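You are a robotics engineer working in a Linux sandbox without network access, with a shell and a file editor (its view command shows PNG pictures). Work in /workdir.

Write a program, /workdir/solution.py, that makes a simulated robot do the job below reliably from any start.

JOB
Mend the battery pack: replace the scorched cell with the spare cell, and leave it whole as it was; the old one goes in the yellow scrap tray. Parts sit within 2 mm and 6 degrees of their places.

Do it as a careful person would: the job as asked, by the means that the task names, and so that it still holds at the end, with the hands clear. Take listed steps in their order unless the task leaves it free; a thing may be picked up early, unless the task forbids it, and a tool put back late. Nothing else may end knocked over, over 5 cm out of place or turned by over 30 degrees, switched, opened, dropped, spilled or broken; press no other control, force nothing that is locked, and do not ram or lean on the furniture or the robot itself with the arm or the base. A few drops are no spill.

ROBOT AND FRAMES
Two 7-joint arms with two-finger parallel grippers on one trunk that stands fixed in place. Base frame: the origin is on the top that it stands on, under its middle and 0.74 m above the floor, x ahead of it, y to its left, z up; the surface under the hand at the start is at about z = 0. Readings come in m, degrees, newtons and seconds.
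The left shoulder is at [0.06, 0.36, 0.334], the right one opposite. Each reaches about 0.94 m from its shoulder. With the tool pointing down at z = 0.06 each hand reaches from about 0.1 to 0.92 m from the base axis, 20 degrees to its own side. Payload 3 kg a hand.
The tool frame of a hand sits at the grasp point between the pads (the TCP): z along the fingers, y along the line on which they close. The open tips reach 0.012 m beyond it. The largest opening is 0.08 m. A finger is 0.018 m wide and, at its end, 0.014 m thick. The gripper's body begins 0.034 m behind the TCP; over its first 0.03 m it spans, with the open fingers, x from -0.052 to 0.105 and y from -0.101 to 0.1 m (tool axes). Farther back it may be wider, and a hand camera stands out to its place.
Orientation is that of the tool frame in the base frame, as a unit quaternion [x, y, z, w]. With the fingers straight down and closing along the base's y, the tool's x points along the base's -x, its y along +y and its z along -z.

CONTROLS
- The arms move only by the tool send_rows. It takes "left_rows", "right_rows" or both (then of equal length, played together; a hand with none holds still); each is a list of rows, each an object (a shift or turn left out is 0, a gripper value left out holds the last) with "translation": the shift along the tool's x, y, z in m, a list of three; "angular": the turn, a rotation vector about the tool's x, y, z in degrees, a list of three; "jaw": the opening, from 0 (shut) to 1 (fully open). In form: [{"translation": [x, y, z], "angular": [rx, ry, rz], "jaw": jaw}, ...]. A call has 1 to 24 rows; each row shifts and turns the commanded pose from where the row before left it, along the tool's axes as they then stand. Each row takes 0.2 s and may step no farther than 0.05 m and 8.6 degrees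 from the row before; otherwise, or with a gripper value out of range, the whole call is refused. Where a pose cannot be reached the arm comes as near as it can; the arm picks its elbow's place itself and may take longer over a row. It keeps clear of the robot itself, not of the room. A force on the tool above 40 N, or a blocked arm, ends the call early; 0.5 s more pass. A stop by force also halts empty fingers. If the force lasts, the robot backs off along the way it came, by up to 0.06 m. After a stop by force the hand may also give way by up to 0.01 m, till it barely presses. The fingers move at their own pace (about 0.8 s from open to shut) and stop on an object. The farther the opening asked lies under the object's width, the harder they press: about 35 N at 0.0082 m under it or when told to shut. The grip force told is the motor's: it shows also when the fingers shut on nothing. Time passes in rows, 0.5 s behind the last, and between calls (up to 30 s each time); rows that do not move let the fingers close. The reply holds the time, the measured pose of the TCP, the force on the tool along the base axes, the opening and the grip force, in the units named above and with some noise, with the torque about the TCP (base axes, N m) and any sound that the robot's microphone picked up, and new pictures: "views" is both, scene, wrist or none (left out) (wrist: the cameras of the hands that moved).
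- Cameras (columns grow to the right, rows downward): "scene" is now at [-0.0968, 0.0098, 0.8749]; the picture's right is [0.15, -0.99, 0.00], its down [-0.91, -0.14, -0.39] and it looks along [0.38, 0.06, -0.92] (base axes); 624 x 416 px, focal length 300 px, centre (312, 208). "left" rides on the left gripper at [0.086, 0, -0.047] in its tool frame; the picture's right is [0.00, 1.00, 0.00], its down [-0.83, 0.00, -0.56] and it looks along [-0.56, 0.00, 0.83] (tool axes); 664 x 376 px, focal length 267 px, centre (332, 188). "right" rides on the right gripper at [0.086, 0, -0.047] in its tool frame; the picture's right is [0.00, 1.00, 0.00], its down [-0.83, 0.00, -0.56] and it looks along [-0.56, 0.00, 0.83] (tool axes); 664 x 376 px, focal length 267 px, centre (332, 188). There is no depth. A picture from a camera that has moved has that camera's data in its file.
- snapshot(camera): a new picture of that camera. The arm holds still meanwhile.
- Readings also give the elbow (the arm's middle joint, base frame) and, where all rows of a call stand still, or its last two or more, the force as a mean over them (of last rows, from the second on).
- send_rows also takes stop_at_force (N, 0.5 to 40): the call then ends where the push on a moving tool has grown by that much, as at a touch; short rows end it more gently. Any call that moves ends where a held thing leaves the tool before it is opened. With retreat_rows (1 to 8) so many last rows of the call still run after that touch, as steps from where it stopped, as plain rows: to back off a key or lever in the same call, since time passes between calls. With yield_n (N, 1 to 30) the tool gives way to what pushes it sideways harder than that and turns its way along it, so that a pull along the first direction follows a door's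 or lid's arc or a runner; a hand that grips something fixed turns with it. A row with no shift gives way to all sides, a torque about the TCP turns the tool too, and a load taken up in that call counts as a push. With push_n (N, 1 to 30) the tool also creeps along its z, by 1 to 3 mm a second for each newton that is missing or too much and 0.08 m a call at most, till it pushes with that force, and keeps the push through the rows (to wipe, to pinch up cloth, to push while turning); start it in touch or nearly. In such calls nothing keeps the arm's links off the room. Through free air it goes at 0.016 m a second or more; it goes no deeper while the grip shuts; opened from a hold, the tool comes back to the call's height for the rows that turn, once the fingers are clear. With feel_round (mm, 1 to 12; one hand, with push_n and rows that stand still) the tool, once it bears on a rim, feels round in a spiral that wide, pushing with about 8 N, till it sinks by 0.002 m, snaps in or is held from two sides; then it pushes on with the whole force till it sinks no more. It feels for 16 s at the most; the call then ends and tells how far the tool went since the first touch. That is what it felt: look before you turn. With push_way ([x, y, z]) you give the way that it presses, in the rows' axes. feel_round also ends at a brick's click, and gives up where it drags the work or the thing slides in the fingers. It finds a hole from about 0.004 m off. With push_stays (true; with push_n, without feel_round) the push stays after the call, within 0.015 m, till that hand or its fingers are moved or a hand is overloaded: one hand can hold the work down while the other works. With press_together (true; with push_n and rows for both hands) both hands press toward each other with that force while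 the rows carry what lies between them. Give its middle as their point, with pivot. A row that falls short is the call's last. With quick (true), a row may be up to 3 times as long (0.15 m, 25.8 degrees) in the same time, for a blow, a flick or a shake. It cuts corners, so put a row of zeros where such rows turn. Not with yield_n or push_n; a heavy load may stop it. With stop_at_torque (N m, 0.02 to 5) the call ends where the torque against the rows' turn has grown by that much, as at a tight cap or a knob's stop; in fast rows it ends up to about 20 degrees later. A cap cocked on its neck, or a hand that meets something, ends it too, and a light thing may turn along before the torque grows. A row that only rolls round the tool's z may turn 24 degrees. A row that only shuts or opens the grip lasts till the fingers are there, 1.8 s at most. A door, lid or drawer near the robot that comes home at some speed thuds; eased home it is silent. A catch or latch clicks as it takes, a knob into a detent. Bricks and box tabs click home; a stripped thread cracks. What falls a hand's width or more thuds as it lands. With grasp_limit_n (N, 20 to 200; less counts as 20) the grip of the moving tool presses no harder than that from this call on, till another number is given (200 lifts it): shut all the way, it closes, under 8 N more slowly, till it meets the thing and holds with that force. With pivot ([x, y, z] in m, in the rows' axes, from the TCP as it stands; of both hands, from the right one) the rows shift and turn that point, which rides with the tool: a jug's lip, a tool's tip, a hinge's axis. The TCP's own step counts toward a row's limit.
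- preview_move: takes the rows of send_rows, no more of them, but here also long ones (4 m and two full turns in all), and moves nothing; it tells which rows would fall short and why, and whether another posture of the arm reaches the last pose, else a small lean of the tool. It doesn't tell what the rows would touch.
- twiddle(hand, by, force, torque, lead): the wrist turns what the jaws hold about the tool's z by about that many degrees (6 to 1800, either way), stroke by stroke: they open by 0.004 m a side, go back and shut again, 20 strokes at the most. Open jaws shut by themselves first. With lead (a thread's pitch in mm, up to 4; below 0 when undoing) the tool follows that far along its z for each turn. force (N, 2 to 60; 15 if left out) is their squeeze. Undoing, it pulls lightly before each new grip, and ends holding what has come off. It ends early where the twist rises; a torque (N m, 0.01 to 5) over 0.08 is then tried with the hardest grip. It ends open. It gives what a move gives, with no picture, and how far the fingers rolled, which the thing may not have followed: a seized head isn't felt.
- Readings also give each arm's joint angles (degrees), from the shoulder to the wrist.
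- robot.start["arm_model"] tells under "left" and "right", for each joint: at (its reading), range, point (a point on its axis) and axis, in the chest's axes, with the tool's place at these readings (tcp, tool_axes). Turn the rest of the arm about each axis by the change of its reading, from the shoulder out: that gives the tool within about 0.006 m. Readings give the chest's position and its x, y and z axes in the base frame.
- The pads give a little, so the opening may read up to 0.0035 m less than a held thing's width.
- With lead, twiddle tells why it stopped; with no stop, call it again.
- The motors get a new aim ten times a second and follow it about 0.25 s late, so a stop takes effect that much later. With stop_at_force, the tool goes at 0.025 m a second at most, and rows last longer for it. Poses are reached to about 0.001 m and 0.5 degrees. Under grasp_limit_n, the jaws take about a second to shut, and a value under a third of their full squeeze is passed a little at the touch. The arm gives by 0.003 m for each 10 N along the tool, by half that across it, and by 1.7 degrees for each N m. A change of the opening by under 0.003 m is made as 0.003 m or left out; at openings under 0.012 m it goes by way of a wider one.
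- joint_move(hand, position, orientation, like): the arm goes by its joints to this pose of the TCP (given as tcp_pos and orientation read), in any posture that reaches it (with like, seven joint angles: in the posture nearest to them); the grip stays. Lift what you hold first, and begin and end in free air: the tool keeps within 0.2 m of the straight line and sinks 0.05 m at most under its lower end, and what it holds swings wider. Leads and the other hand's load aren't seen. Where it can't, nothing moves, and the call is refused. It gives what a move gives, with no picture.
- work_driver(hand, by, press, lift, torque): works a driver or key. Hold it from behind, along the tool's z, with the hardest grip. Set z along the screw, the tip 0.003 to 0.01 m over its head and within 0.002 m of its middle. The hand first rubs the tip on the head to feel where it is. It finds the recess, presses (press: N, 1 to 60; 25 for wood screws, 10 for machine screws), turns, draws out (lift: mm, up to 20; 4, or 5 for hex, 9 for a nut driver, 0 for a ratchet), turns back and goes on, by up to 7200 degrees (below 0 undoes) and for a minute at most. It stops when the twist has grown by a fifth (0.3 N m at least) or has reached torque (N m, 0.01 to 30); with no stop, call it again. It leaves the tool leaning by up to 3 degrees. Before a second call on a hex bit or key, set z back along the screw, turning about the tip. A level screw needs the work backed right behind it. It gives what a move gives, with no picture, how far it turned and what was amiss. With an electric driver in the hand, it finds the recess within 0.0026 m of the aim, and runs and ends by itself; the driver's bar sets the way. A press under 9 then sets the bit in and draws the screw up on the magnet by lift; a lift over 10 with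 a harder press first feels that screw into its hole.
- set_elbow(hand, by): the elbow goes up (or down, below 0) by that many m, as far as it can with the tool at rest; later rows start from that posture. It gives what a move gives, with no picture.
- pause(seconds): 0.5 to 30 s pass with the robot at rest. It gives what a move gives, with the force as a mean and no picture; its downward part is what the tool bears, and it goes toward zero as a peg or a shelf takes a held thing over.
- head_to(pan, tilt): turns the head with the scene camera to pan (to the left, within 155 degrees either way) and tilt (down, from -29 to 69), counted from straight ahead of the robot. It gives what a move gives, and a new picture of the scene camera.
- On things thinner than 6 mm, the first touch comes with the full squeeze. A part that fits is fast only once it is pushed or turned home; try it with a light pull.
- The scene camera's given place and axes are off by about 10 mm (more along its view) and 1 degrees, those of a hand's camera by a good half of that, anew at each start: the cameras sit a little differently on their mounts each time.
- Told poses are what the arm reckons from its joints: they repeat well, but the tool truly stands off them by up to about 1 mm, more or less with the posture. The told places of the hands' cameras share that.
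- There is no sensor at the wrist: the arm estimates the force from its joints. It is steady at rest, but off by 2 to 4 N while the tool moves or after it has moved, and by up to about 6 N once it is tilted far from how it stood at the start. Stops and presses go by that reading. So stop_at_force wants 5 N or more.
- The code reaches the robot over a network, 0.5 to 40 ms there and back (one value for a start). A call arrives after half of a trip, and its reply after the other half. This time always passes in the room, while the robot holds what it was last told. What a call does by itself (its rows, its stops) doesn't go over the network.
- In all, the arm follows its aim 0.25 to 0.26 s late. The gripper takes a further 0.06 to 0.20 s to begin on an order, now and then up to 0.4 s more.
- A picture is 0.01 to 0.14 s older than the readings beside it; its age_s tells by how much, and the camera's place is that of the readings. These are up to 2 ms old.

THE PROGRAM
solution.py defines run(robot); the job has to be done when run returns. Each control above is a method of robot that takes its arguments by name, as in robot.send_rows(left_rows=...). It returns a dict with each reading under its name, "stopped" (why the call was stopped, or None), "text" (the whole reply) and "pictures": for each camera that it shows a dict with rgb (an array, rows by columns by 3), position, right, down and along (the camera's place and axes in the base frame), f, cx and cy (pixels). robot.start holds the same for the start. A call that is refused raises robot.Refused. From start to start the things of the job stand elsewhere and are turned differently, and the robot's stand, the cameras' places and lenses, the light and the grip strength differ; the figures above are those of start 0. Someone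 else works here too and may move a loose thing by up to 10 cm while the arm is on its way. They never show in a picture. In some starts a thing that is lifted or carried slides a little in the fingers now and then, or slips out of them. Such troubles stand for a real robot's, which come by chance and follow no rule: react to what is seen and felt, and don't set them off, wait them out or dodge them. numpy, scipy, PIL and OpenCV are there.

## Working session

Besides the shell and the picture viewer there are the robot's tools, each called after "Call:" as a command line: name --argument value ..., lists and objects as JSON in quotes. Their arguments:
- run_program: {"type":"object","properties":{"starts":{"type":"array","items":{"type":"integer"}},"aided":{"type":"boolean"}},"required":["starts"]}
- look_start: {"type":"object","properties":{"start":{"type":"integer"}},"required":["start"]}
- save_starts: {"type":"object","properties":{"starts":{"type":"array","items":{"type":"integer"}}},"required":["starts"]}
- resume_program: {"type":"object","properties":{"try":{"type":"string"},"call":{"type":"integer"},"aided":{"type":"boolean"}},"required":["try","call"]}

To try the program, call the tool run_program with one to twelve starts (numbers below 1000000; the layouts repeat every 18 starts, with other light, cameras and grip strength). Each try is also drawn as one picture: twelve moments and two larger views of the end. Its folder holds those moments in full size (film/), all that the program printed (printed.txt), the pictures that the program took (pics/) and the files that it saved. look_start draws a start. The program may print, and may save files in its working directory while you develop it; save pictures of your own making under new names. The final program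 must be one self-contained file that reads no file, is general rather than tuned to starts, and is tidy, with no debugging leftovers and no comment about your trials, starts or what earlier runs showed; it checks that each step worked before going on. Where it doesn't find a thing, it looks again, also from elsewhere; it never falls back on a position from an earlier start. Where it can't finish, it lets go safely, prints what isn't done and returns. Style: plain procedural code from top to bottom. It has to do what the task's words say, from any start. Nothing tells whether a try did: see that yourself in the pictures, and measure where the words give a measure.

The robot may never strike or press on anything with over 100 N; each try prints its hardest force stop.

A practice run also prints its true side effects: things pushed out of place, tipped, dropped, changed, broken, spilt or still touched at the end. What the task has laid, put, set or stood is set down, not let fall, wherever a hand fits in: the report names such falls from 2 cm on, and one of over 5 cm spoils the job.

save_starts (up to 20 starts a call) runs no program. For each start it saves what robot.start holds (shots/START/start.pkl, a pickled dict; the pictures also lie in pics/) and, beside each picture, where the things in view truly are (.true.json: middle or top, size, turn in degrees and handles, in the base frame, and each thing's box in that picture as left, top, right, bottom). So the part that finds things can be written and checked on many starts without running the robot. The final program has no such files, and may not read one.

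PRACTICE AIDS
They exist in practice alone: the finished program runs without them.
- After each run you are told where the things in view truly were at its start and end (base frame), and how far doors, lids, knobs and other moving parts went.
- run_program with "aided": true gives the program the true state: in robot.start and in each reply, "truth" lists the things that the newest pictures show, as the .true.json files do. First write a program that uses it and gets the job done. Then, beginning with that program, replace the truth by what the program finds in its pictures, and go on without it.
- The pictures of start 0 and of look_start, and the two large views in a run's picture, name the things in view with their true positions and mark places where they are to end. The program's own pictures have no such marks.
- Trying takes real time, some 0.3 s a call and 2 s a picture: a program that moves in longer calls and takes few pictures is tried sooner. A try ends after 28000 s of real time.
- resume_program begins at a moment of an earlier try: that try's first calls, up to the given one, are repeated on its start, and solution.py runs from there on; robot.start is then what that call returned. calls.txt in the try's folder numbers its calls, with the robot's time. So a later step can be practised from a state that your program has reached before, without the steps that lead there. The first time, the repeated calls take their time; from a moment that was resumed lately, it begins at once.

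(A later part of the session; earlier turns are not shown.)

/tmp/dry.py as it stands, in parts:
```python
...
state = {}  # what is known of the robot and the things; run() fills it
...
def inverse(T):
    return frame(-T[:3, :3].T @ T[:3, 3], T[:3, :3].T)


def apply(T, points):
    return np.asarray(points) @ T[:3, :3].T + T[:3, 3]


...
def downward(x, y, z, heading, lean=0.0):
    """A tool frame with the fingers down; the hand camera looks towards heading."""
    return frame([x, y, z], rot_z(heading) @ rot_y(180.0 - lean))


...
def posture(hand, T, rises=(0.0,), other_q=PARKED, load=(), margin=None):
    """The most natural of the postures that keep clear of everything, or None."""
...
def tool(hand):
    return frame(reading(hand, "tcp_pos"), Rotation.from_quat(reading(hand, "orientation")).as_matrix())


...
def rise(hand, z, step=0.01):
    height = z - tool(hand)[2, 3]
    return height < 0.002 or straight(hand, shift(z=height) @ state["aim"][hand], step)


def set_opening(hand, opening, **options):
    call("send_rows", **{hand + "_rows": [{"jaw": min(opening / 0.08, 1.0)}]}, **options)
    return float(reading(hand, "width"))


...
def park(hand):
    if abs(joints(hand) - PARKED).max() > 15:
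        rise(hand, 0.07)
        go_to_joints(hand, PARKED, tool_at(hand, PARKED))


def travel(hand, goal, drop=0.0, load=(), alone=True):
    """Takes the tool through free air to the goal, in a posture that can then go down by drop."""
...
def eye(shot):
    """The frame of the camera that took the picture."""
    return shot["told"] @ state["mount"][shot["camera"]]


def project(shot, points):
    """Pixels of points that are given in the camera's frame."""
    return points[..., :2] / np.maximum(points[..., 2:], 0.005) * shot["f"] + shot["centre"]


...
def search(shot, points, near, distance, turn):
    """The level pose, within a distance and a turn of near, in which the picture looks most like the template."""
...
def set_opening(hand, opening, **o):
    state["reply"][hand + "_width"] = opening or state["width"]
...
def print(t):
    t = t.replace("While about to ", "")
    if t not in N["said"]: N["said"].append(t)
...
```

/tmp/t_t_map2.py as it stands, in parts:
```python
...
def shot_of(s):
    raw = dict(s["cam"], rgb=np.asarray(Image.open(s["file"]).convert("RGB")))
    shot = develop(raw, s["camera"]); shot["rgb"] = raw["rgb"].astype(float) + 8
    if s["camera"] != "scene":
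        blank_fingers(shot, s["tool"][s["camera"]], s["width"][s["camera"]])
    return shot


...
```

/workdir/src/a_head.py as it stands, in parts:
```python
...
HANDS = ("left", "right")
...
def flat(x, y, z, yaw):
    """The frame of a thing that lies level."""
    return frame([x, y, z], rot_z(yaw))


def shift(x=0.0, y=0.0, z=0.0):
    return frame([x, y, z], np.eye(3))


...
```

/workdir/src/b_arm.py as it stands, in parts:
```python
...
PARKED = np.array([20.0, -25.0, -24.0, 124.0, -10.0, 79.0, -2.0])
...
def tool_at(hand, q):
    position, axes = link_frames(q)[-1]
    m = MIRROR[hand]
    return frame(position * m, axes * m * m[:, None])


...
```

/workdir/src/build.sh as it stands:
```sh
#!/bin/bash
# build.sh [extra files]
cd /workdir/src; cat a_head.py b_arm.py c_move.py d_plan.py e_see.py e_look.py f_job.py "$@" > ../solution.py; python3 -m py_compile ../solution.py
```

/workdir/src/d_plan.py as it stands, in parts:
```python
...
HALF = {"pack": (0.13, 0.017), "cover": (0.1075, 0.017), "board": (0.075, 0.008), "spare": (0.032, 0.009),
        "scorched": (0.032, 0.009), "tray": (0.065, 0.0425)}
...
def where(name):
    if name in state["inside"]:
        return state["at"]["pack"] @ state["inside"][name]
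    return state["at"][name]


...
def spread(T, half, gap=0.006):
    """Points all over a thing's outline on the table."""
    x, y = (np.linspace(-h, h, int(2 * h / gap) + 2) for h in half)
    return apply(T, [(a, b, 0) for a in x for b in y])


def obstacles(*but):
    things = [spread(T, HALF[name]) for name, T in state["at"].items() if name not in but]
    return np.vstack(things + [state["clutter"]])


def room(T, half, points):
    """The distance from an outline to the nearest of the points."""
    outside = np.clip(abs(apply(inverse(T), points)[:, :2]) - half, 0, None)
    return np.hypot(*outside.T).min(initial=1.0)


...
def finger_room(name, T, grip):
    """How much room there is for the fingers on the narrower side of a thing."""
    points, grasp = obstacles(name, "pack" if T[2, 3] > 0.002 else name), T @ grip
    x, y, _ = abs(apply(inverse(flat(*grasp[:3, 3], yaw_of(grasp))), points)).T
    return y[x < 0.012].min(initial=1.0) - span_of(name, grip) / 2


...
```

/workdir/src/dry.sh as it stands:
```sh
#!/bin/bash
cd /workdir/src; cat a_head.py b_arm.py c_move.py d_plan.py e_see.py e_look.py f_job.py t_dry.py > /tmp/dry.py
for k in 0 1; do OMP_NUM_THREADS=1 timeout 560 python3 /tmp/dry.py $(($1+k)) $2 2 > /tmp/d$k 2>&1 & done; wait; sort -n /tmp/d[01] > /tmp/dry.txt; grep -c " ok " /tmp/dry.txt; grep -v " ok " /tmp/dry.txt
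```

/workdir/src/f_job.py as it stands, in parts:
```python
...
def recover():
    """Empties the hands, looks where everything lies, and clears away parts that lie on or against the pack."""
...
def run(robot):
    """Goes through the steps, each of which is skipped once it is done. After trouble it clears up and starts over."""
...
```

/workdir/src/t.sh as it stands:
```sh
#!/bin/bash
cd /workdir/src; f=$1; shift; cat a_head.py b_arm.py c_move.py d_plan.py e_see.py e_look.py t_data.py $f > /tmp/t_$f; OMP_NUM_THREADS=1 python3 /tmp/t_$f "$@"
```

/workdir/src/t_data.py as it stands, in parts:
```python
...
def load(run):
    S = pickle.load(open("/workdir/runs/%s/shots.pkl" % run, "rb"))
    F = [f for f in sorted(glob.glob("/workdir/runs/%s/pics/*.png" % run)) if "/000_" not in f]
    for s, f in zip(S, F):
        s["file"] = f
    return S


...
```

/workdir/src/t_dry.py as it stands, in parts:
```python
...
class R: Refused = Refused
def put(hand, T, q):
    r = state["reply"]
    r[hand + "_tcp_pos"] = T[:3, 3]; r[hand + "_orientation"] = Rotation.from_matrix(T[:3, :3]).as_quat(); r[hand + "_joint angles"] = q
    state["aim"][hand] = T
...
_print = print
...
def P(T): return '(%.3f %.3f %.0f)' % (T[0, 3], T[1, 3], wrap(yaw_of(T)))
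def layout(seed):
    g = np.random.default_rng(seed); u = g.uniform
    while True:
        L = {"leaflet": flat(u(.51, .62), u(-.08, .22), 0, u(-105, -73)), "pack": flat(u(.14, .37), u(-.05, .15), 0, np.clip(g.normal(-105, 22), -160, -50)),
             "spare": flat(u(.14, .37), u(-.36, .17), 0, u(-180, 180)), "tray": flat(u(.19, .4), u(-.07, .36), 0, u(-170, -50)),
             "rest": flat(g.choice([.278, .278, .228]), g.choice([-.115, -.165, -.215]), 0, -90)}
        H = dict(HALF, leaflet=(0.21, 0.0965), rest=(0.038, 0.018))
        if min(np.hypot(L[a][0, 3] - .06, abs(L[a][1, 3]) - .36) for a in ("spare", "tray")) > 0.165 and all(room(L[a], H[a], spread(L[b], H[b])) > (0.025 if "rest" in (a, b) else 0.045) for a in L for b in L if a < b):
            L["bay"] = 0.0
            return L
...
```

Call:
run_program --starts '[1005]' --aided true

```text
start 1005: the program ran to its end; ended at 319 s after 211 calls; force stops 0; side effects: none; picture: runs/042_start1005/film.png
truly, at the start (base frame, m): battery pack shell middle [0.339, -0.033, 0.016], turned -101.0 degrees; spare cell middle [0.228, -0.008, 0.009], turned 113.0 degrees; pack cover middle [0.339, -0.033, 0.02], turned -101.0 degrees; leaflet middle [0.514, -0.013, 0.133], turned -90.0 degrees; yellow scrap tray middle [0.193, 0.176, 0.013], turned -85.0 degrees
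truly, at the end (base frame, m): battery pack shell middle [0.311, -0.015, 0.016], turned -80.0 degrees; lithium cell middle [0.299, 0.056, 0.012], turned -80.0 degrees; spare cell middle [0.311, -0.015, 0.012], turned -80.0 degrees; lithium cell middle [0.323, -0.085, 0.012], turned -80.0 degrees; protection board middle [0.311, -0.015, 0.025], turned -80.0 degrees; pack cover middle [0.311, -0.015, 0.02], turned -80.0 degrees
201 spare moved | 201 spare is not where it was. | 314 The pack is mended.
```

```bash
cd /workdir; d=$(ls -d runs/*start1005 | tail -1); echo $d; grep -n "set_down\|board" $d/log.txt | cut -c1-180 | head -24
```

```text
runs/042_start1005
19:[  70.4] set_down right pack (0.3100 -0.0200 0.0000 -80.9)
33:[ 119.3] set_down right cover (0.2900 0.2600 0.0000 -80.5)
36:[ 129.3] move_aside board
37:[ 129.3] pick left board (0.0000 0.0000 0.0132 0.0)
41:[ 146.6] take_hold left board (0.0000 0.0000 0.0132 0.0) -> None 0.0148 28.0 N at (0.3110 -0.0186 0.0338 -80.8)
42:[ 147.9] set_down left board (0.1500 -0.1200 0.0000 -80.9)
43:[ 151.4] held #24 left carry_and_look : board r0.92 d [0.2 0.5 -0.1 | -0.0 0.0 0.2] err [-0.1 0.7 -0.6 | -0.2 -0.0 0.2] tilt 1  
54:[ 184.6] set_down right scorched (0.1950 0.1725 0.0040 -85.6)
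65:[ 212.4] see #32 right survey : board s0.50 r0.71 (0.1473 -0.1162 0.0000 -80.4)  err [-4.0 -1.1 -0.5 | 0.0 0.0 0.6] tilt 0  
82:[ 243.9] pick left board (0.0000 0.0000 0.0132 0.0)
83:[ 247.9] see #38 left hover : board s0.64 r0.97 r0.97 (0.1501 -0.1202 0.0000 -80.7) d [4.4 2.1 0.0 | 0.0 0.0 -0.3] err [0.3 1.0 -0.5 | 0.0 0.0 0.3] tilt 0  
84:[ 249.5] see #39 left take_hold : board s0.66 r0.93 (0.1501 -0.1200 0.0000 -80.8) d [-0.2 0.0 0.0 | 0.0 0.0 -0.0] err [0.1 1.0 -0.5 | 0.0 0.0 0.2] tilt 0  
86:[ 254.8] take_hold left board (0.0000 0.0000 0.0132 0.0) -> None 0.0148 28.1 N at (0.1494 -0.1202 0.0125 -80.9)
87:[ 261.5] held #40 left carry_and_look : board r0.90 d [0.2 0.1 -0.1 | 0.0 0.0 -0.0] err [-0.5 1.3 -0.5 | 0.0 0.0 -0.2] tilt 1  
92:[ 270.1] sits_right #41 board True s0.52 r0.97 r0.75 (0.3128 -0.0174 0.0210 -80.2) err [-0.4 0.8 -0.5 | 0.0 0.0 -0.2] tilt 0
```

```bash
cd /workdir; ls runs/042_start1005/pics | head -8; sed -n 1,40p src/t_data.py | cut -c1-160; python3 - <<'EOF'
import pickle,glob
import numpy as np
for d in sorted(glob.glob("/workdir/runs/03[148]_start*")+glob.glob("/workdir/runs/042*")):
    S=pickle.load(open(d+"/shots.pkl","rb"))
    for i,s in enumerate(S):
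        c=s["cam"]; 
        for side in (1,-1):
            v=np.array([0.12,side*0.32,0.02])-c["position"]; z=v@c["along"]
            if z>0.1:
                u,w=v@c["right"]/z*c["f"],v@c["down"]/z*c["f"]
                if abs(u)<150 and -150<w<50 and c["position"][0]>0.2: print(d[14:],i,s["camera"],side,round(u),round(w),np.round(c["position"],2))
EOF
```

```text
000_left.json
000_left.png
000_right.json
000_right.png
000_scene.json
000_scene.png
008_right.json
008_right.png


import pickle, glob, json, sys
from PIL import Image, ImageDraw
TRUE = {"pack": "battery pack shell", "cover": "pack cover", "board": "protection board", "spare": "spare cell",
        "scorched": "scorched cell", "tray": "yellow scrap tray"}


def true_frame(t):
    return flat(t["centre"][0], t["centre"][1], t["centre"][2] - t["size"][2] / 2, t["yaw"])


def truth_of(s, name):
    for t in s["truth"]:
        if t["name"] == TRUE[name]:
            return true_frame(t)


def P(T):
    return "(%.4f %.4f %.4f %.1f)" % (*T[:3, 3], wrap(yaw_of(T)))


def V(T):
    return np.concatenate([T[:3, 3] * 1000, np.degrees(Rotation.from_matrix(T[:3, :3]).as_rotvec())]).round(2)


def load(run):
    S = pickle.load(open("/workdir/runs/%s/shots.pkl" % run, "rb"))
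    F = [f for f in sorted(glob.glob("/workdir/runs/%s/pics/*.png" % run)) if "/000_" not in f]
    for s, f in zip(S, F):
        s["file"] = f
    return S


def shot_of(s):
    raw = dict(s["cam"], rgb=np.asarray(Image.open(s["file"]).convert("RGB")))
    shot = develop(raw, s["camera"]); shot["rgb"] = raw["rgb"].astype(float) + 8
    if s["camera"] != "scene":
        blank_fingers(shot, s["tool"][s["camera"]], s["width"][s["camera"]])
    return shot
```

```bash
cd /workdir/src; cat > t_base.py <<'EOF'
import os
best = []
for d in sorted(glob.glob("/workdir/runs/03[148]_start*")+glob.glob("/workdir/runs/042*")):
    S = load(os.path.basename(d))
    for i, s in enumerate(S):
        c = s["cam"]
        for side in (1, -1):
            v = np.array([0.1, side * 0.33, 0.02]) - c["position"]; z = v @ c["along"]
            if z > 0.1 and "file" in s:
                u, w = v @ c["right"] / z * c["f"], v @ c["down"] / z * c["f"]
                if abs(u) < 240 and -150 < w < 100 and s["tag"] != "x": best.append((abs(u) / 3 + abs(w), d[14:], i, side, s))
best.sort(key=lambda b: b[0])
print(len(best))
ims = []; used = []
for _, d, i, side, s in best:
    p = np.array(s["cam"]["position"]) * [1, side, 1]
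    if any(np.linalg.norm(p - q) < 0.1 for q in used): continue
    used.append(p); print(d, i, side, p.round(2))
    state["mount"] = s["state"]["mount"]
    shot = shot_of(s); im = Image.open(s["file"]).convert("RGB"); dr = ImageDraw.Draw(im)
    a = np.radians(np.arange(0, 361, 5))
    for r, z, col in ((0.11, 0.0, "red"), (0.08, 0.0, "yellow"), (0.104, 0.1, "blue"), (0.06, 0.1, "cyan")):
        pts = apply(inverse(eye(shot)), np.stack([0.06 + r * np.cos(a), side * 0.36 + r * np.sin(a), z + 0 * a], -1))
        for p in project(shot, pts[pts[:, 2] > 0.02]): dr.ellipse([p[0] - 1, p[1] - 1, p[0] + 1, p[1] + 1], fill=col)
    ims.append(im)
    if len(ims) == 4: break
out = Image.new("RGB", (1328, 752))
for k, im in enumerate(ims): out.paste(im, (664 * (k % 2), 376 * (k // 2)))
out.save("../v/a1.png")
EOF
./t.sh t_base.py
```

```text
169
031_start93 7 1 [0.3  0.04 0.26]
038_start113 5 -1 [ 0.16 -0.03  0.26]
034_start94 29 1 [0.15 0.26 0.16]
031_start81 0 1 [0.12 0.04 0.46]
```

View /workdir/v/a1.png

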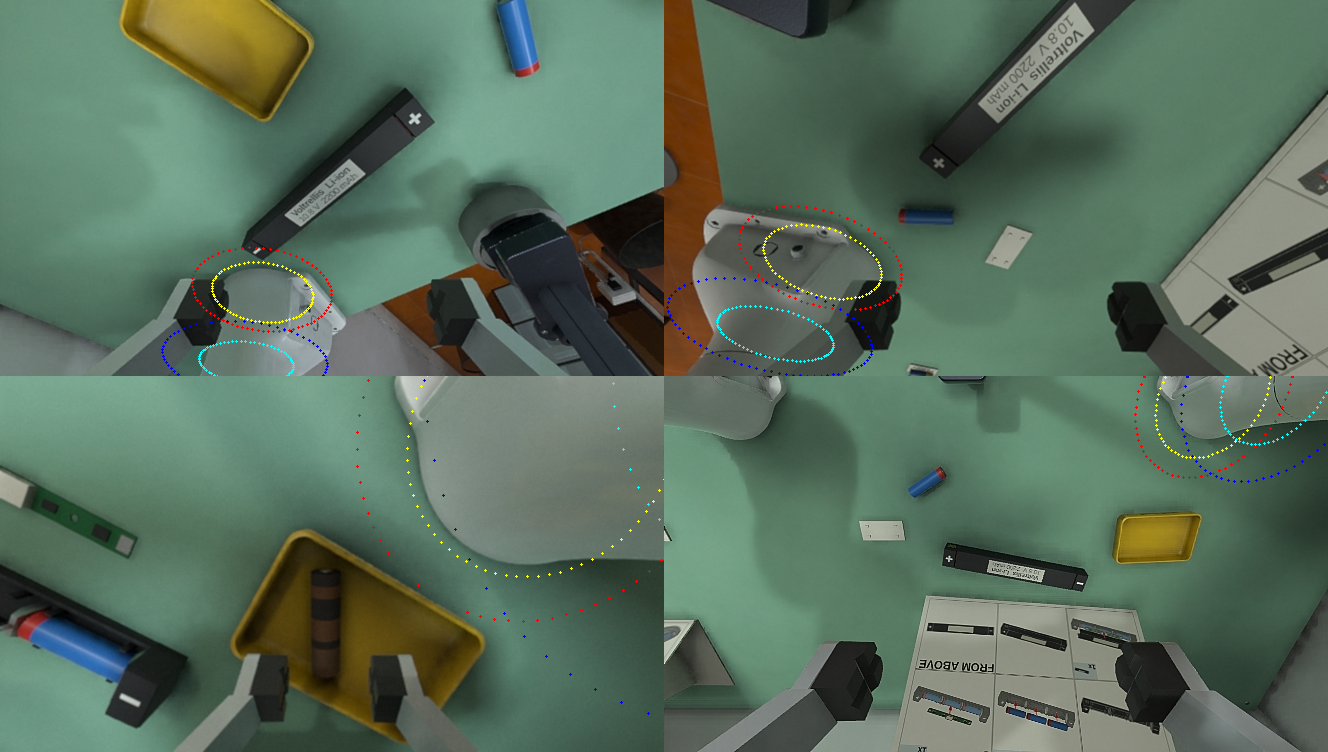

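```bash
cd /workdir/src; python3 - <<'EOF'
s = open("t_dry.py").read()
i = s.index("def layout(seed)")
open("t_nudge.py", "w").write(s[:i] + '''
import copy, json, glob
def real_layout(k):
    T = {}
    for f in glob.glob("/workdir/shots/%d/pics/*.true.json" % k):
        T.update({t["name"]: t for t in json.load(open(f))["things"] if t["name"] != "leaflet" or t["centre"][1] > -0.4})
    F = lambda n: flat(*T[n].get("centre", T[n].get("top"))[:2], 0, T[n]["yaw"])
    return {"pack": F("battery pack shell"), "spare": F("spare cell"), "tray": F("scrap"), "leaflet": F("leaflet"),
            "rest": F("spare cell rest") if "spare cell rest" in T else flat(.278, -.165, 0, -90), "bay": 0.0}
def valid(name, T):
    pts = spread(T, HALF[name])
    if room(T, HALF[name], obstacles(name)) < 0.008: return False
    if np.hypot(pts[:, 0] - .06, abs(pts[:, 1]) - .36).min() < 0.085 or np.hypot(pts[:, 0], pts[:, 1]).min() < 0.066: return False
    return pts[:, 0].min() > 0.02 and pts[:, 1].max() < 0.6
_fit = fit
COUNT = int(sys.argv[3])
def fit(name):
    if name in state["inside"] or N.get("busy"):
        return _fit(name)
    g = np.random.default_rng(seed * 7 + len(name) + ord(name[0]))
    saved = copy.deepcopy({k: v for k, v in state.items() if k != "robot"})
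    N["busy"] = True
    for k in range(COUNT):
        for _ in range(200):
            a, d = g.uniform(0, 2 * np.pi), g.uniform(0.04, 0.1)
            T = shift(d * np.cos(a), d * np.sin(a)) @ where(name) @ flat(0, 0, 0, g.uniform(-90, 90) if name == "spare" else 0)
            if valid(name, T): break
        was = where(name); state["at"][name] = T; N["picks"] = ""; said = []; t = time.time(); ok = False
        for attempt in range(3):
            try:
                recover(); _fit(name); ok = True; break
            except Trouble as e:
                said.append(str(e)[:50])
        _print(seed, "ok" if ok else "FAIL", name, P(was), "->", P(T), "base %.3f" % np.hypot(T[0, 3] - .06, abs(T[1, 3]) - .36), N["picks"], set(said) or "", "%.0fs" % (time.time() - t), flush=True)
        state.update(copy.deepcopy(saved))
    N["busy"] = False
    _fit(name)
_take_hold = take_hold
def take_hold(hand, name, grip, *a, **k):
    if sys._getframe(1).f_code.co_name not in ("pick", "take_cover_off"): N["picks"] += "slide-" + name[:2] + " "
    free = finger_room(name, where(name), grip)
    if free < 0.017: N["picks"] += "TIGHT%.0f " % (free * 1000)
    _take_hold(hand, name, grip, *a, **k)
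for seed in range(int(sys.argv[1]), 18, int(sys.argv[2])):
    L = real_layout(seed); N = {"noik": 0, "legs": 0, "picks": "", "said": []}
    robot = R(); robot.start = {"stopped": None, "text": ""}
    state["reply"] = robot.start; state["aim"] = {}
    for hand in HANDS:
        put(hand, tool_at(hand, PARKED), PARKED); robot.start[hand + "_width"] = 0.08; robot.start[hand + "_force"] = [0, 0, 0]
    run(robot)
    if N["said"] != ["The pack is mended."]: _print(seed, "PLAIN", N["said"])
''')
EOF
cat > nudge.sh <<'EOF'
#!/bin/bash
cd /workdir/src; cat a_head.py b_arm.py c_move.py d_plan.py e_see.py e_look.py f_job.py t_nudge.py > /tmp/nudge.py
for k in 0 1; do OMP_NUM_THREADS=1 python3 /tmp/nudge.py $k 2 $1 > /tmp/n$k 2>&1 & done; wait; sort -n /tmp/n[01] > /tmp/nudge.txt
awk '{print $2, $3}' /tmp/nudge.txt | sort | uniq -c; grep -c TIGHT /tmp/nudge.txt
EOF
chmod +x nudge.sh; time ./nudge.sh 8; grep -v " ok " /tmp/nudge.txt | cut -c1-170 | head -50
```

```text
Still running in the background as job /tmp/bash_jobs.1000/c28444cd0a86 (pid 10131).
```

```bash
cat /tmp/n[01] | wc -l; cat /tmp/n[01] | awk '{print $2, $3}' | sort | uniq -c; cat /tmp/n[01] | grep -v " ok " | cut -c1-170 | head -40; cat /tmp/n[01] | grep -c TIGHT
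```

```text
489
      5 FAIL board
      6 FAIL cover
     60 FAIL spare
      1 PLAIN ['put
    115 ok board
    114 ok cover
    188 ok spare
0 FAIL spare (0.214 -0.267 174) -> (0.154 -0.284 -100) base 0.121  {'no hand can take the spare to a free place'} 5s
0 FAIL spare (0.214 -0.267 174) -> (0.188 -0.300 169) base 0.142  {'no hand can take the spare to a free place'} 5s
0 FAIL spare (0.214 -0.267 174) -> (0.176 -0.331 -132) base 0.120  {'no hand can take the spare to a free place'} 4s
0 FAIL cover (0.170 -0.100 -73) -> (0.110 -0.040 -73) base 0.324  {'no hand can take the cover to a free place'} 7s
4 FAIL spare (0.165 -0.091 15) -> (0.080 -0.058 86) base 0.302  {'no hand can take the spare to a free place'} 5s
4 FAIL cover (0.310 -0.280 -116) -> (0.216 -0.303 -116) base 0.166  {'no hand can take the cover to a free place'} 5s
6 FAIL spare (0.218 -0.346 -172) -> (0.174 -0.374 -119) base 0.115  {'no hand can take the spare to a free place'} 3s
6 FAIL spare (0.218 -0.346 -172) -> (0.174 -0.309 106) base 0.125  {'no hand can take the spare to a free place'} 5s
6 FAIL spare (0.218 -0.346 -172) -> (0.214 -0.394 171) base 0.157  {'no hand can take the spare to a free place'} 4s
6 FAIL spare (0.218 -0.346 -172) -> (0.174 -0.374 -119) base 0.115  {'no hand can take the spare to a free place'} 3s
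6 FAIL spare (0.218 -0.346 -172) -> (0.174 -0.309 106) base 0.125  {'no hand can take the spare to a free place'} 5s
6 FAIL spare (0.218 -0.346 -172) -> (0.214 -0.394 171) base 0.157  {'no hand can take the spare to a free place'} 4s
6 FAIL spare (0.218 -0.346 -172) -> (0.174 -0.374 -119) base 0.115  {'no hand can take the spare to a free place'} 3s
6 FAIL spare (0.218 -0.346 -172) -> (0.174 -0.309 106) base 0.125  {'no hand can take the spare to a free place'} 4s
6 FAIL spare (0.218 -0.346 -172) -> (0.214 -0.394 171) base 0.157  {'no hand can take the spare to a free place'} 3s
6 FAIL spare (0.218 -0.346 -172) -> (0.174 -0.374 -119) base 0.115  {'no hand can take the spare to a free place'} 2s
6 FAIL spare (0.218 -0.346 -172) -> (0.174 -0.309 106) base 0.125  {'no hand can take the spare to a free place'} 4s
6 FAIL spare (0.218 -0.346 -172) -> (0.214 -0.394 171) base 0.157  {'no hand can take the spare to a free place'} 3s
6 FAIL spare (0.218 -0.346 -172) -> (0.174 -0.374 -119) base 0.115  {'no hand can take the spare to a free place'} 2s
6 FAIL spare (0.218 -0.346 -172) -> (0.174 -0.309 106) base 0.125  {'no hand can take the spare to a free place'} 4s
6 FAIL spare (0.218 -0.346 -172) -> (0.214 -0.394 171) base 0.157  {'no hand can take the spare to a free place'} 3s
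6 FAIL spare (0.218 -0.346 -172) -> (0.174 -0.374 -119) base 0.115  {'no hand can take the spare to a free place'} 3s
6 FAIL spare (0.218 -0.346 -172) -> (0.174 -0.309 106) base 0.125  {'no hand can take the spare to a free place'} 4s
6 FAIL spare (0.218 -0.346 -172) -> (0.214 -0.394 171) base 0.157  {'no hand can take the spare to a free place'} 3s
6 FAIL spare (0.218 -0.346 -172) -> (0.174 -0.374 -119) base 0.115  {'no hand can take the spare to a free place'} 3s
6 FAIL spare (0.218 -0.346 -172) -> (0.174 -0.309 106) base 0.125  {'no hand can take the spare to a free place'} 4s
6 FAIL spare (0.218 -0.346 -172) -> (0.214 -0.394 171) base 0.157  {'no hand can take the spare to a free place'} 4s
6 FAIL spare (0.218 -0.346 -172) -> (0.174 -0.374 -119) base 0.115  {'no hand can take the spare to a free place'} 3s
6 FAIL spare (0.218 -0.346 -172) -> (0.174 -0.309 106) base 0.125  {'no hand can take the spare to a free place'} 4s
6 FAIL spare (0.218 -0.346 -172) -> (0.214 -0.394 171) base 0.157  {'no hand can take the spare to a free place'} 4s
6 FAIL spare (0.218 -0.346 -172) -> (0.174 -0.374 -119) base 0.115  {'no hand can take the spare to a free place'} 3s
6 FAIL spare (0.218 -0.346 -172) -> (0.174 -0.309 106) base 0.125  {'no hand can take the spare to a free place'} 5s
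6 FAIL spare (0.218 -0.346 -172) -> (0.214 -0.394 171) base 0.157  {'no hand can take the spare to a free place'} 4s
6 FAIL spare (0.218 -0.346 -172) -> (0.174 -0.374 -119) base 0.115  {'no hand can take the spare to a free place'} 3s
6 FAIL spare (0.218 -0.346 -172) -> (0.174 -0.309 106) base 0.125  {'no hand can take the spare to a free place'} 5s
6 FAIL spare (0.218 -0.346 -172) -> (0.214 -0.394 171) base 0.157  {'no hand can take the spare to a free place'} 4s
6 FAIL spare (0.218 -0.346 -172) -> (0.174 -0.374 -119) base 0.115  {'no hand can take the spare to a free place'} 3s
6 FAIL spare (0.218 -0.346 -172) -> (0.174 -0.309 106) base 0.125  {'no hand can take the spare to a free place'} 4s
6 FAIL spare (0.218 -0.346 -172) -> (0.214 -0.394 171) base 0.157  {'no hand can take the spare to a free place'} 3s
6 FAIL spare (0.218 -0.346 -172) -> (0.174 -0.374 -119) base 0.115  {'no hand can take the spare to a free place'} 3s
22
```

```bash
cat /tmp/n[01] | grep PLAIN | cut -c1-400; cat /tmp/n[01] | grep -v " ok " | grep -v "^6 " | cut -c1-150 | tail -22; cd /workdir; for d in $(ls -d runs/*_start{6,24,42,60,78,96} 2>/dev/null); do echo $d; grep -h "pick.*spare\|PRINT" $d/log.txt 2>/dev/null | cut -c1-120 | head -4; done | tail -20
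```

```text
6 PLAIN ['put the spare cell in: no hand can take the spare to a free place.', 'Not done: put the spare cell in; put the board back; snap the cover on; put the pack back in its place.']
0 FAIL spare (0.214 -0.267 174) -> (0.188 -0.300 169) base 0.142  {'no hand can take the spare to a free place'} 5s
0 FAIL spare (0.214 -0.267 174) -> (0.176 -0.331 -132) base 0.120  {'no hand can take the spare to a free place'} 4s
0 FAIL cover (0.170 -0.100 -73) -> (0.110 -0.040 -73) base 0.324  {'no hand can take the cover to a free place'} 7s
4 FAIL spare (0.165 -0.091 15) -> (0.080 -0.058 86) base 0.302  {'no hand can take the spare to a free place'} 5s
4 FAIL cover (0.310 -0.280 -116) -> (0.216 -0.303 -116) base 0.166  {'no hand can take the cover to a free place'} 5s
8 FAIL spare (0.142 0.034 176) -> (0.099 0.025 -164) base 0.337  {'no hand can take the spare to a free place'} 4s
8 FAIL cover (0.370 0.040 -93) -> (0.455 0.056 -93) base 0.499 slide-pa slide-pa  {'no hand can take the cover to a free place'} 5s
8 FAIL cover (0.370 0.040 -93) -> (0.423 -0.036 -93) base 0.486  {'no hand can take the cover to a free place'} 8s
10 FAIL cover (0.150 -0.160 -68) -> (0.133 -0.242 -68) base 0.139  {'no hand can take the cover to a free place'} 9s
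10 FAIL cover (0.150 -0.160 -68) -> (0.121 -0.200 -68) base 0.171  {'no hand can take the cover to a free place'} 9s
12 FAIL spare (0.207 -0.212 -153) -> (0.121 -0.232 -132) base 0.141  {'no hand can take the spare to a free place'} 3s
12 FAIL spare (0.207 -0.212 -153) -> (0.136 -0.251 -111) base 0.133  {'no hand can take the spare to a free place'} 4s
12 FAIL spare (0.207 -0.212 -153) -> (0.178 -0.274 -109) base 0.146  {'no hand can take the spare to a free place'} 4s
5 FAIL spare (0.162 -0.201 -158) -> (0.128 -0.244 -118) base 0.134  {'no hand can take the spare to a free place'} 5s
5 FAIL spare (0.162 -0.201 -158) -> (0.080 -0.217 -144) base 0.145  {'no hand can take the spare to a free place'} 5s
5 FAIL spare (0.162 -0.201 -158) -> (0.157 -0.266 118) base 0.135  {'no hand can take the spare to a free place'} 6s
11 FAIL board (0.130 -0.120 -95) -> (0.101 -0.027 -95) base 0.336  {'no hand can take the board to a free place'} 5s
13 FAIL board (0.170 0.140 -102) -> (0.134 0.209 -102) base 0.168  {'no hand can take the board to a free place'} 4s
13 FAIL board (0.170 0.140 -102) -> (0.145 0.228 -102) base 0.157  {'no hand can take the board to a free place'} 5s
15 FAIL board (0.150 -0.120 -81) -> (0.073 -0.175 -81) base 0.185  {'no hand can take the board to a free place'} 7s
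15 FAIL board (0.150 -0.120 -81) -> (0.087 -0.195 -81) base 0.168  {'no hand can take the board to a free place'} 6s
17 FAIL spare (0.198 -0.192 -163) -> (0.130 -0.252 118) base 0.129  {'no hand can take the spare to a free place'} 6s
runs/014_start6
runs/015_start6
runs/020_start78
runs/034_start96
[  98.4] PRINT While about to take the cover off: the cover is not in the right hand.
[ 131.0] PRINT While about to take the cover off: the cover is not where it was.
[ 170.6] PRINT While about to take the cover off: the cover is not where it was.
[ 210.7] PRINT While about to take the cover off: the cover is not where it was.
```

```bash
pkill -f nudge.py; cd /workdir; grep -h "spare" runs/020_start78/log.txt | cut -c1-170 | head -12; grep -rn "0.104\|FIXED" src/old/*.py src/old/v3/*.py *.py 2>/dev/null | grep -v solution | cut -c1-210 | head -12; grep -lh "preview_move" -r --include=*.py . | head; grep -h "REFUSED\|itself" runs/*/log.txt | cut -c10-200 | sort | uniq -c | sort -rn | head
```

```text
[   7.9] see #0 right survey : spare q 1.00 (0.2164 -0.3475 0.0004 -173.0)  err [1.8 1.3 0.4 | -0.0 -0.0 -1.0] tilt 137 
[  57.3] see #11 right survey : spare q 0.99 (0.2187 -0.3474 0.0002 -172.3)  err [-0.5 1.5 0.2 | -0.0 -0.0 -0.3] tilt 137 
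[ 154.0] STEP put_spare_in
[ 154.0] plan spare left (0.0000 0.0000 0.0155 0.0) (0.2864 -0.0344 0.0030 -122.3) 0.003
[ 165.6] see #26 left above spare : spare q 0.88 (0.2182 -0.3471 -0.0001 -172.4) d [0.5 -0.4 -0.1 | 0.0 -0.0 -0.1] err [-0.0 1.1 -0.1 | 0.0 -0.0 -0.4] tilt 137 
[ 167.1] see #27 left close spare : spare q 0.85 (0.2186 -0.3466 0.0009 -172.5) d [-0.5 -0.5 0.9 | 0.0 -0.1 -0.1] err [-0.5 0.6 0.9 | 0.0 -0.1 -0.5] tilt 137 
[ 172.5] grip left spare 0.0172 29.0 [-0.2  0.8  0.4] (0.2185 -0.3466 0.0154 -172.4)
[ 177.9] see #28 left carry spare : spare q 0.53 (0.3687 -0.0274 0.0403 -122.5) d [0.9 0.7 0.6 | -0.0 -0.7 -0.1] err [0.0 0.8 0.3 | 0.0 -0.6 -0.5] tilt 134 
[ 177.9] see #28 left carry spare : pack q 0.71 (0.2860 -0.0351 -0.0000 -122.4) d [0.8 0.0 -0.0 | 0.1 0.2 -0.1] err [0.1 0.0 -0.5 | 0.1 0.2 -0.4] tilt 0 
[ 187.3] put in spare (0.2857 -0.0337 0.0204 -122.4) left -0.0004 [0.3 0.5 0. ] False
[ 190.1] see #30 left check spare : pack q 0.90 (0.2869 -0.0345 0.0005 -122.2) d [-1.1 0.4 0.5 | -0.1 -0.1 0.2] err [-0.9 0.5 0.0 | -0.1 -0.1 -0.2] tilt 0 
[ 190.1] sits spare 0.75 [0.3 0.3 0.0 | 0.0 0.0 -0.0] [0.0003 0.0003 0.    ]
src/old/b_arm.py:24:FIXED_BALLS = np.array(
src/old/b_arm.py:105:    return np.minimum((gap - radii).min(-1), ball_gap(balls, radii, FIXED_BALLS[:, :3], FIXED_BALLS[:, 3]))
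src/old/t_reach2.py:8:    f=np.linalg.norm(b[:,None]-FIXED_BALLS[None,:,:3],axis=-1)-RADII[:,None]-FIXED_BALLS[:,3]; f[LINK<2]=9
src/old/v3/b_arm.py:24:FIXED_BALLS = np.array(
src/old/v3/b_arm.py:25:    [(0.06, side * 0.36, z, r) for side in (1, -1) for z, r in ((0.03, 0.11), (0.1, 0.104), (0.18, 0.1))]
src/old/v3/b_arm.py:105:    return np.minimum((gap - radii).min(-1), ball_gap(balls, radii, FIXED_BALLS[:, :3], FIXED_BALLS[:, 3]))
./base.py
./runs/010_start13/solution.py
./runs/009_start13/solution.py
./runs/008_start0/solution.py
./runs/011_start13/solution.py
./runs/006_start0/solution.py
./runs/009_start5/solution.py
./runs/007_start0/solution.py
./runs/004_start0/solution.py
./runs/005_start0/solution.py
      2 REFUSED right (0.2320 0.2339 0.0554 -62.4) (0.2094 0.2398 0.0526 -62.2) [  42.   43.   33.  109.  -36.   39. -201.] [  48.   41.   28.  110.  -31.   37. -202.] gaps [0.05  0.046 0.041 0.036 0
      2 REFUSED right (0.2247 0.1829 0.0587 -106.6) (0.2380 0.2990 0.0583 -78.0) [  71.   30.    2.  123.   -1.   28. -180.] [  66.   45.   10.   94.  -10.   41. -201.] gaps [0.082 0.066 0.053 0.042 
      2 REFUSED right (0.2202 0.2265 0.0550 -62.3) (0.2094 0.2398 0.0526 -62.3) [  45.   40.   30.  112.  -33.   36. -202.] [  48.   41.   28.  110.  -31.   37. -202.] gaps [0.042 0.039 0.036 0.033 0
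      2 REFUSED right (0.1991 0.2252 0.0569 -99.8) (0.2380 0.2990 0.0576 -78.0) [  76.   34.    0.  115.   -1.   31. -183.] [  67.   45.    9.   94.  -10.   41. -201.] gaps [0.038 0.032 0.027 0.026 0
      2 REFUSED right (0.1514 0.1845 0.0582 -100.0) (0.1298 0.1999 0.0576 -100.0) [  78.   28.    2.  126.   -3.   26. -178.] [  83.   30.   -0.  123.    0.   27. -177.] gaps [0.049 0.045 0.04  0.035
      1 REFUSED right (0.3438 0.0980 0.0569 -33.7) (0.2359 0.2950 0.0575 11.9) [ 63.  27.  -4. 128.   5.  27.  88.] [ 64.  45.  13.  95. -13.  41.  71.] it found no way there; nothing moved
      1 REFUSED right (0.2686 0.2544 0.0579 -76.8) (0.2118 0.2461 0.0581 -165.3) [  45.   44.   28.  102.  -30.   41. -194.] [  61.   39.   15.  108.  -16.   38. -109.] it found no way there; nothing
      1 REFUSED right (0.2456 0.0936 0.0582 -128.0) (0.2380 0.2990 0.0583 -78.0) [  68.   22.   -0.  138.    1.   20. -165.] [  66.   45.   10.   94.  -10.   41. -201.] gaps [0.095 0.108 0.09  0.065 
      1 REFUSED right (0.2380 0.2024 0.0576 -101.1) (0.2356 0.2942 0.0578 -78.1) [  64.   33.    8.  117.   -8.   31. -181.] [  61.   45.   16.   95.  -17.   42. -197.] it found no way there; nothing
      1 REFUSED right (0.2357 0.2839 0.0581 -80.7) (0.1422 0.1822 0.0577 -112.7) [  63.   43.   13.   98.  -14.   40. -196.] [  81.   28.    0.  127.    0.   26. -166.] it found no way there; nothing
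```

```bash
cd /workdir/src; cat > x_near.py <<'EOF'

def rows_to(start, goals):
    rows = []
    for goal in goals:
        d = inverse(start) @ goal
        rows.append({"translation": d[:3, 3].tolist(), "angular": np.degrees(Rotation.from_matrix(d[:3, :3]).as_rotvec()).tolist()})
        start = goal
    return rows
def run(robot):
    state.clear()
    state.update({"robot": robot, "reply": robot.start, "chance": np.random.default_rng(0), "calibrated": set(), "margin": 0.014, "held": {}})
    state["aim"] = {hand: tool(hand) for hand in HANDS}
    for hand in HANDS:
        rise(hand, 0.34, 0.03)
    for hand in HANDS:
        park(hand)
    for hand, phi, rel, lean in CASES:
        def pose(r, z):
            return downward(0.06 + r * np.cos(np.radians(phi)), -0.36 + r * np.sin(np.radians(phi)), z, phi + 180 + rel, lean)
        set_opening(hand, 0.03)
        try:
            travel(hand, pose(0.26, 0.09), 0.07)
        except Trouble as t:
            print(hand, phi, rel, lean, t); continue
        rs = np.arange(0.24, 0.06, -0.008)
        text = robot.preview_move(**{hand + "_rows": rows_to(state["aim"][hand], [pose(r, 0.018) for r in rs])})["text"]
        print(hand, phi, rel, lean, text[:700])
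CASES = [("left", 30, 0, 0), ("right", 45, 180, 0)]
EOF
./build.sh x_near.py
```

```text
(no output)
```

Call:
run_program --starts '[6]' --aided true

```text
start 6: the program ran to its end; ended at 13 s after 9 calls; force stops 0; side effects: none; picture: runs/043_start6/film.png
truly, at the start (base frame, m): battery pack shell middle [0.284, -0.033, 0.016], turned -123.0 degrees; spare cell middle [0.218, -0.346, 0.009], turned -172.0 degrees; pack cover middle [0.284, -0.033, 0.02], turned -123.0 degrees; scrap top [0.349, 0.178, 0.004], turned -90.0 degrees; leaflet middle [0.583, -0.075, 0.133], turned -87.0 degrees; yellow scrap tray middle [0.349, 0.178, 0.013], turned -90.0 degrees; spare cell rest middle [0.191, -0.236, 0.003], turned -72.0 degrees
truly, at the end (base frame, m): battery pack shell middle [0.284, -0.033, 0.016], turned -123.0 degrees; spare cell middle [0.218, -0.346, 0.009], turned -172.0 degrees; pack cover middle [0.284, -0.033, 0.02], turned -123.0 degrees; scrap top [0.349, 0.178, 0.004], turned -90.0 degrees
left 30 0 0 left hand would fall short: row 12, 13, 14, 15, 16, 17, 18, 19, 20, 21, 22, 23 (row 12: the arm would meet the robot's body; short by 0.005 m and 0.0 degrees; no clear posture reaches the last pose from here)
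right 45 180 0 the right hand cannot reach its next place
```

```bash
cd /workdir/src; python3 - <<'EOF'
s = open("x_near.py").read()
s = s[:s.index('        print(hand, phi, rel, lean, text')] + '''        m = re.search(r"\\(row (\\d+): ([^;]*); short by ([\\d.]+)", text)
        mine = min([r for r in np.arange(0.24, 0.06, -0.002) if posture(hand, pose(r, 0.018), margin=1e-6) is not None], default=0)
        print(hand, phi, rel, lean, "mine %.3f" % mine, "true %.3f %s" % (rs[int(m[1]) - 1] + float(m[3]), m[2][-14:]) if m else text[:80])
CASES = [("left", phi, rel, lean) for phi in (0, 40, 80) for rel, lean in ((0, 0), (0, 10), (0, 20), (30, 15), (-30, 15), (180, -25), (180, -40))]
CASES += [("right", phi, rel, lean) for phi in (0, 40, 80) for rel, lean in ((0, 0), (0, 20), (180, -25))]
'''
open("x_near.py", "w").write(s.replace("print(hand, phi, rel, lean, t); continue", "print(hand, phi, rel, lean, '-'); continue").replace("pose(0.26, 0.09), 0.07", "pose(0.24, 0.11), 0.09"))
EOF
./build.sh x_near.py
```

```text
(no output)
```

Call:
run_program --starts '[8]' --aided true

```text
start 8: the program ran to its end; ended at 86 s after 74 calls; force stops 0; side effects: none; picture: runs/044_start8/film.png
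truly, at the start (base frame, m): battery pack shell middle [0.292, 0.027, 0.016], turned -93.0 degrees; spare cell middle [0.142, 0.034, 0.009], turned 176.0 degrees; pack cover middle [0.292, 0.027, 0.02], turned -93.0 degrees; scrap top [0.386, 0.305, 0.004], turned -52.0 degrees; leaflet middle [0.582, -0.013, 0.133], turned -92.0 degrees; yellow scrap tray middle [0.386, 0.305, 0.013], turned -52.0 degrees
truly, at the end (base frame, m): battery pack shell middle [0.292, 0.027, 0.016], turned -93.0 degrees; spare cell middle [0.142, 0.034, 0.009], turned 176.0 degrees; pack cover middle [0.292, 0.027, 0.02], turned -93.0 degrees; scrap top [0.386, 0.305, 0.004], turned -52.0 degrees; spare cell rest middle [0.278, -0.165, 0.003], turned -90.0 degrees
left 0 0 0 mine 0.184 true 0.154 e robot's body
left 0 0 10 mine 0.148 true 0.158  the other arm
left 0 0 20 mine 0.136 true 0.135 e robot's body
left 0 30 15 mine 0.144 true 0.143 e robot's body
left 0 -30 15 -
left 0 180 -25 mine 0.184 true 0.172 e robot's body
left 0 180 -40 -
left 40 0 0 mine 0.158 true 0.157 e robot's body
left 40 0 10 mine 0.148 true 0.148 e robot's body
left 40 0 20 mine 0.136 true 0.138 e robot's body
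left 40 30 15 mine 0.144 true 0.146 e robot's body
left 40 -30 15 mine 0.144 true 0.146 e robot's body
left 40 180 -25 mine 0.184 true 0.175 e robot's body
left 40 180 -40 mine 0.158 true 0.146 e robot's body
left 80 0 0 -
left 80 0 10 mine 0.148 true 0.148 e robot's body
left 80 0 20 mine 0.136 true 0.137 e robot's body
left 80 30 15 -
left 80 -30 15 -
left 80 180 -25 mine 0.196 true 0.174 e robot's body
left 80 180 -40 -
right 0 0 0 -
right 0 0 20 -
right 0 180 -25 mine 0.210 true 0.180 e robot's body
right 40 0 0 -
right 40 0 20 -
right 40 180 -25 mine 0.210 true 0.180 e robot's body
right 80 0 0 -
right 80 0 20 -
right 80 180 -25 mine 0.210 true 0.180 e robot's body
```

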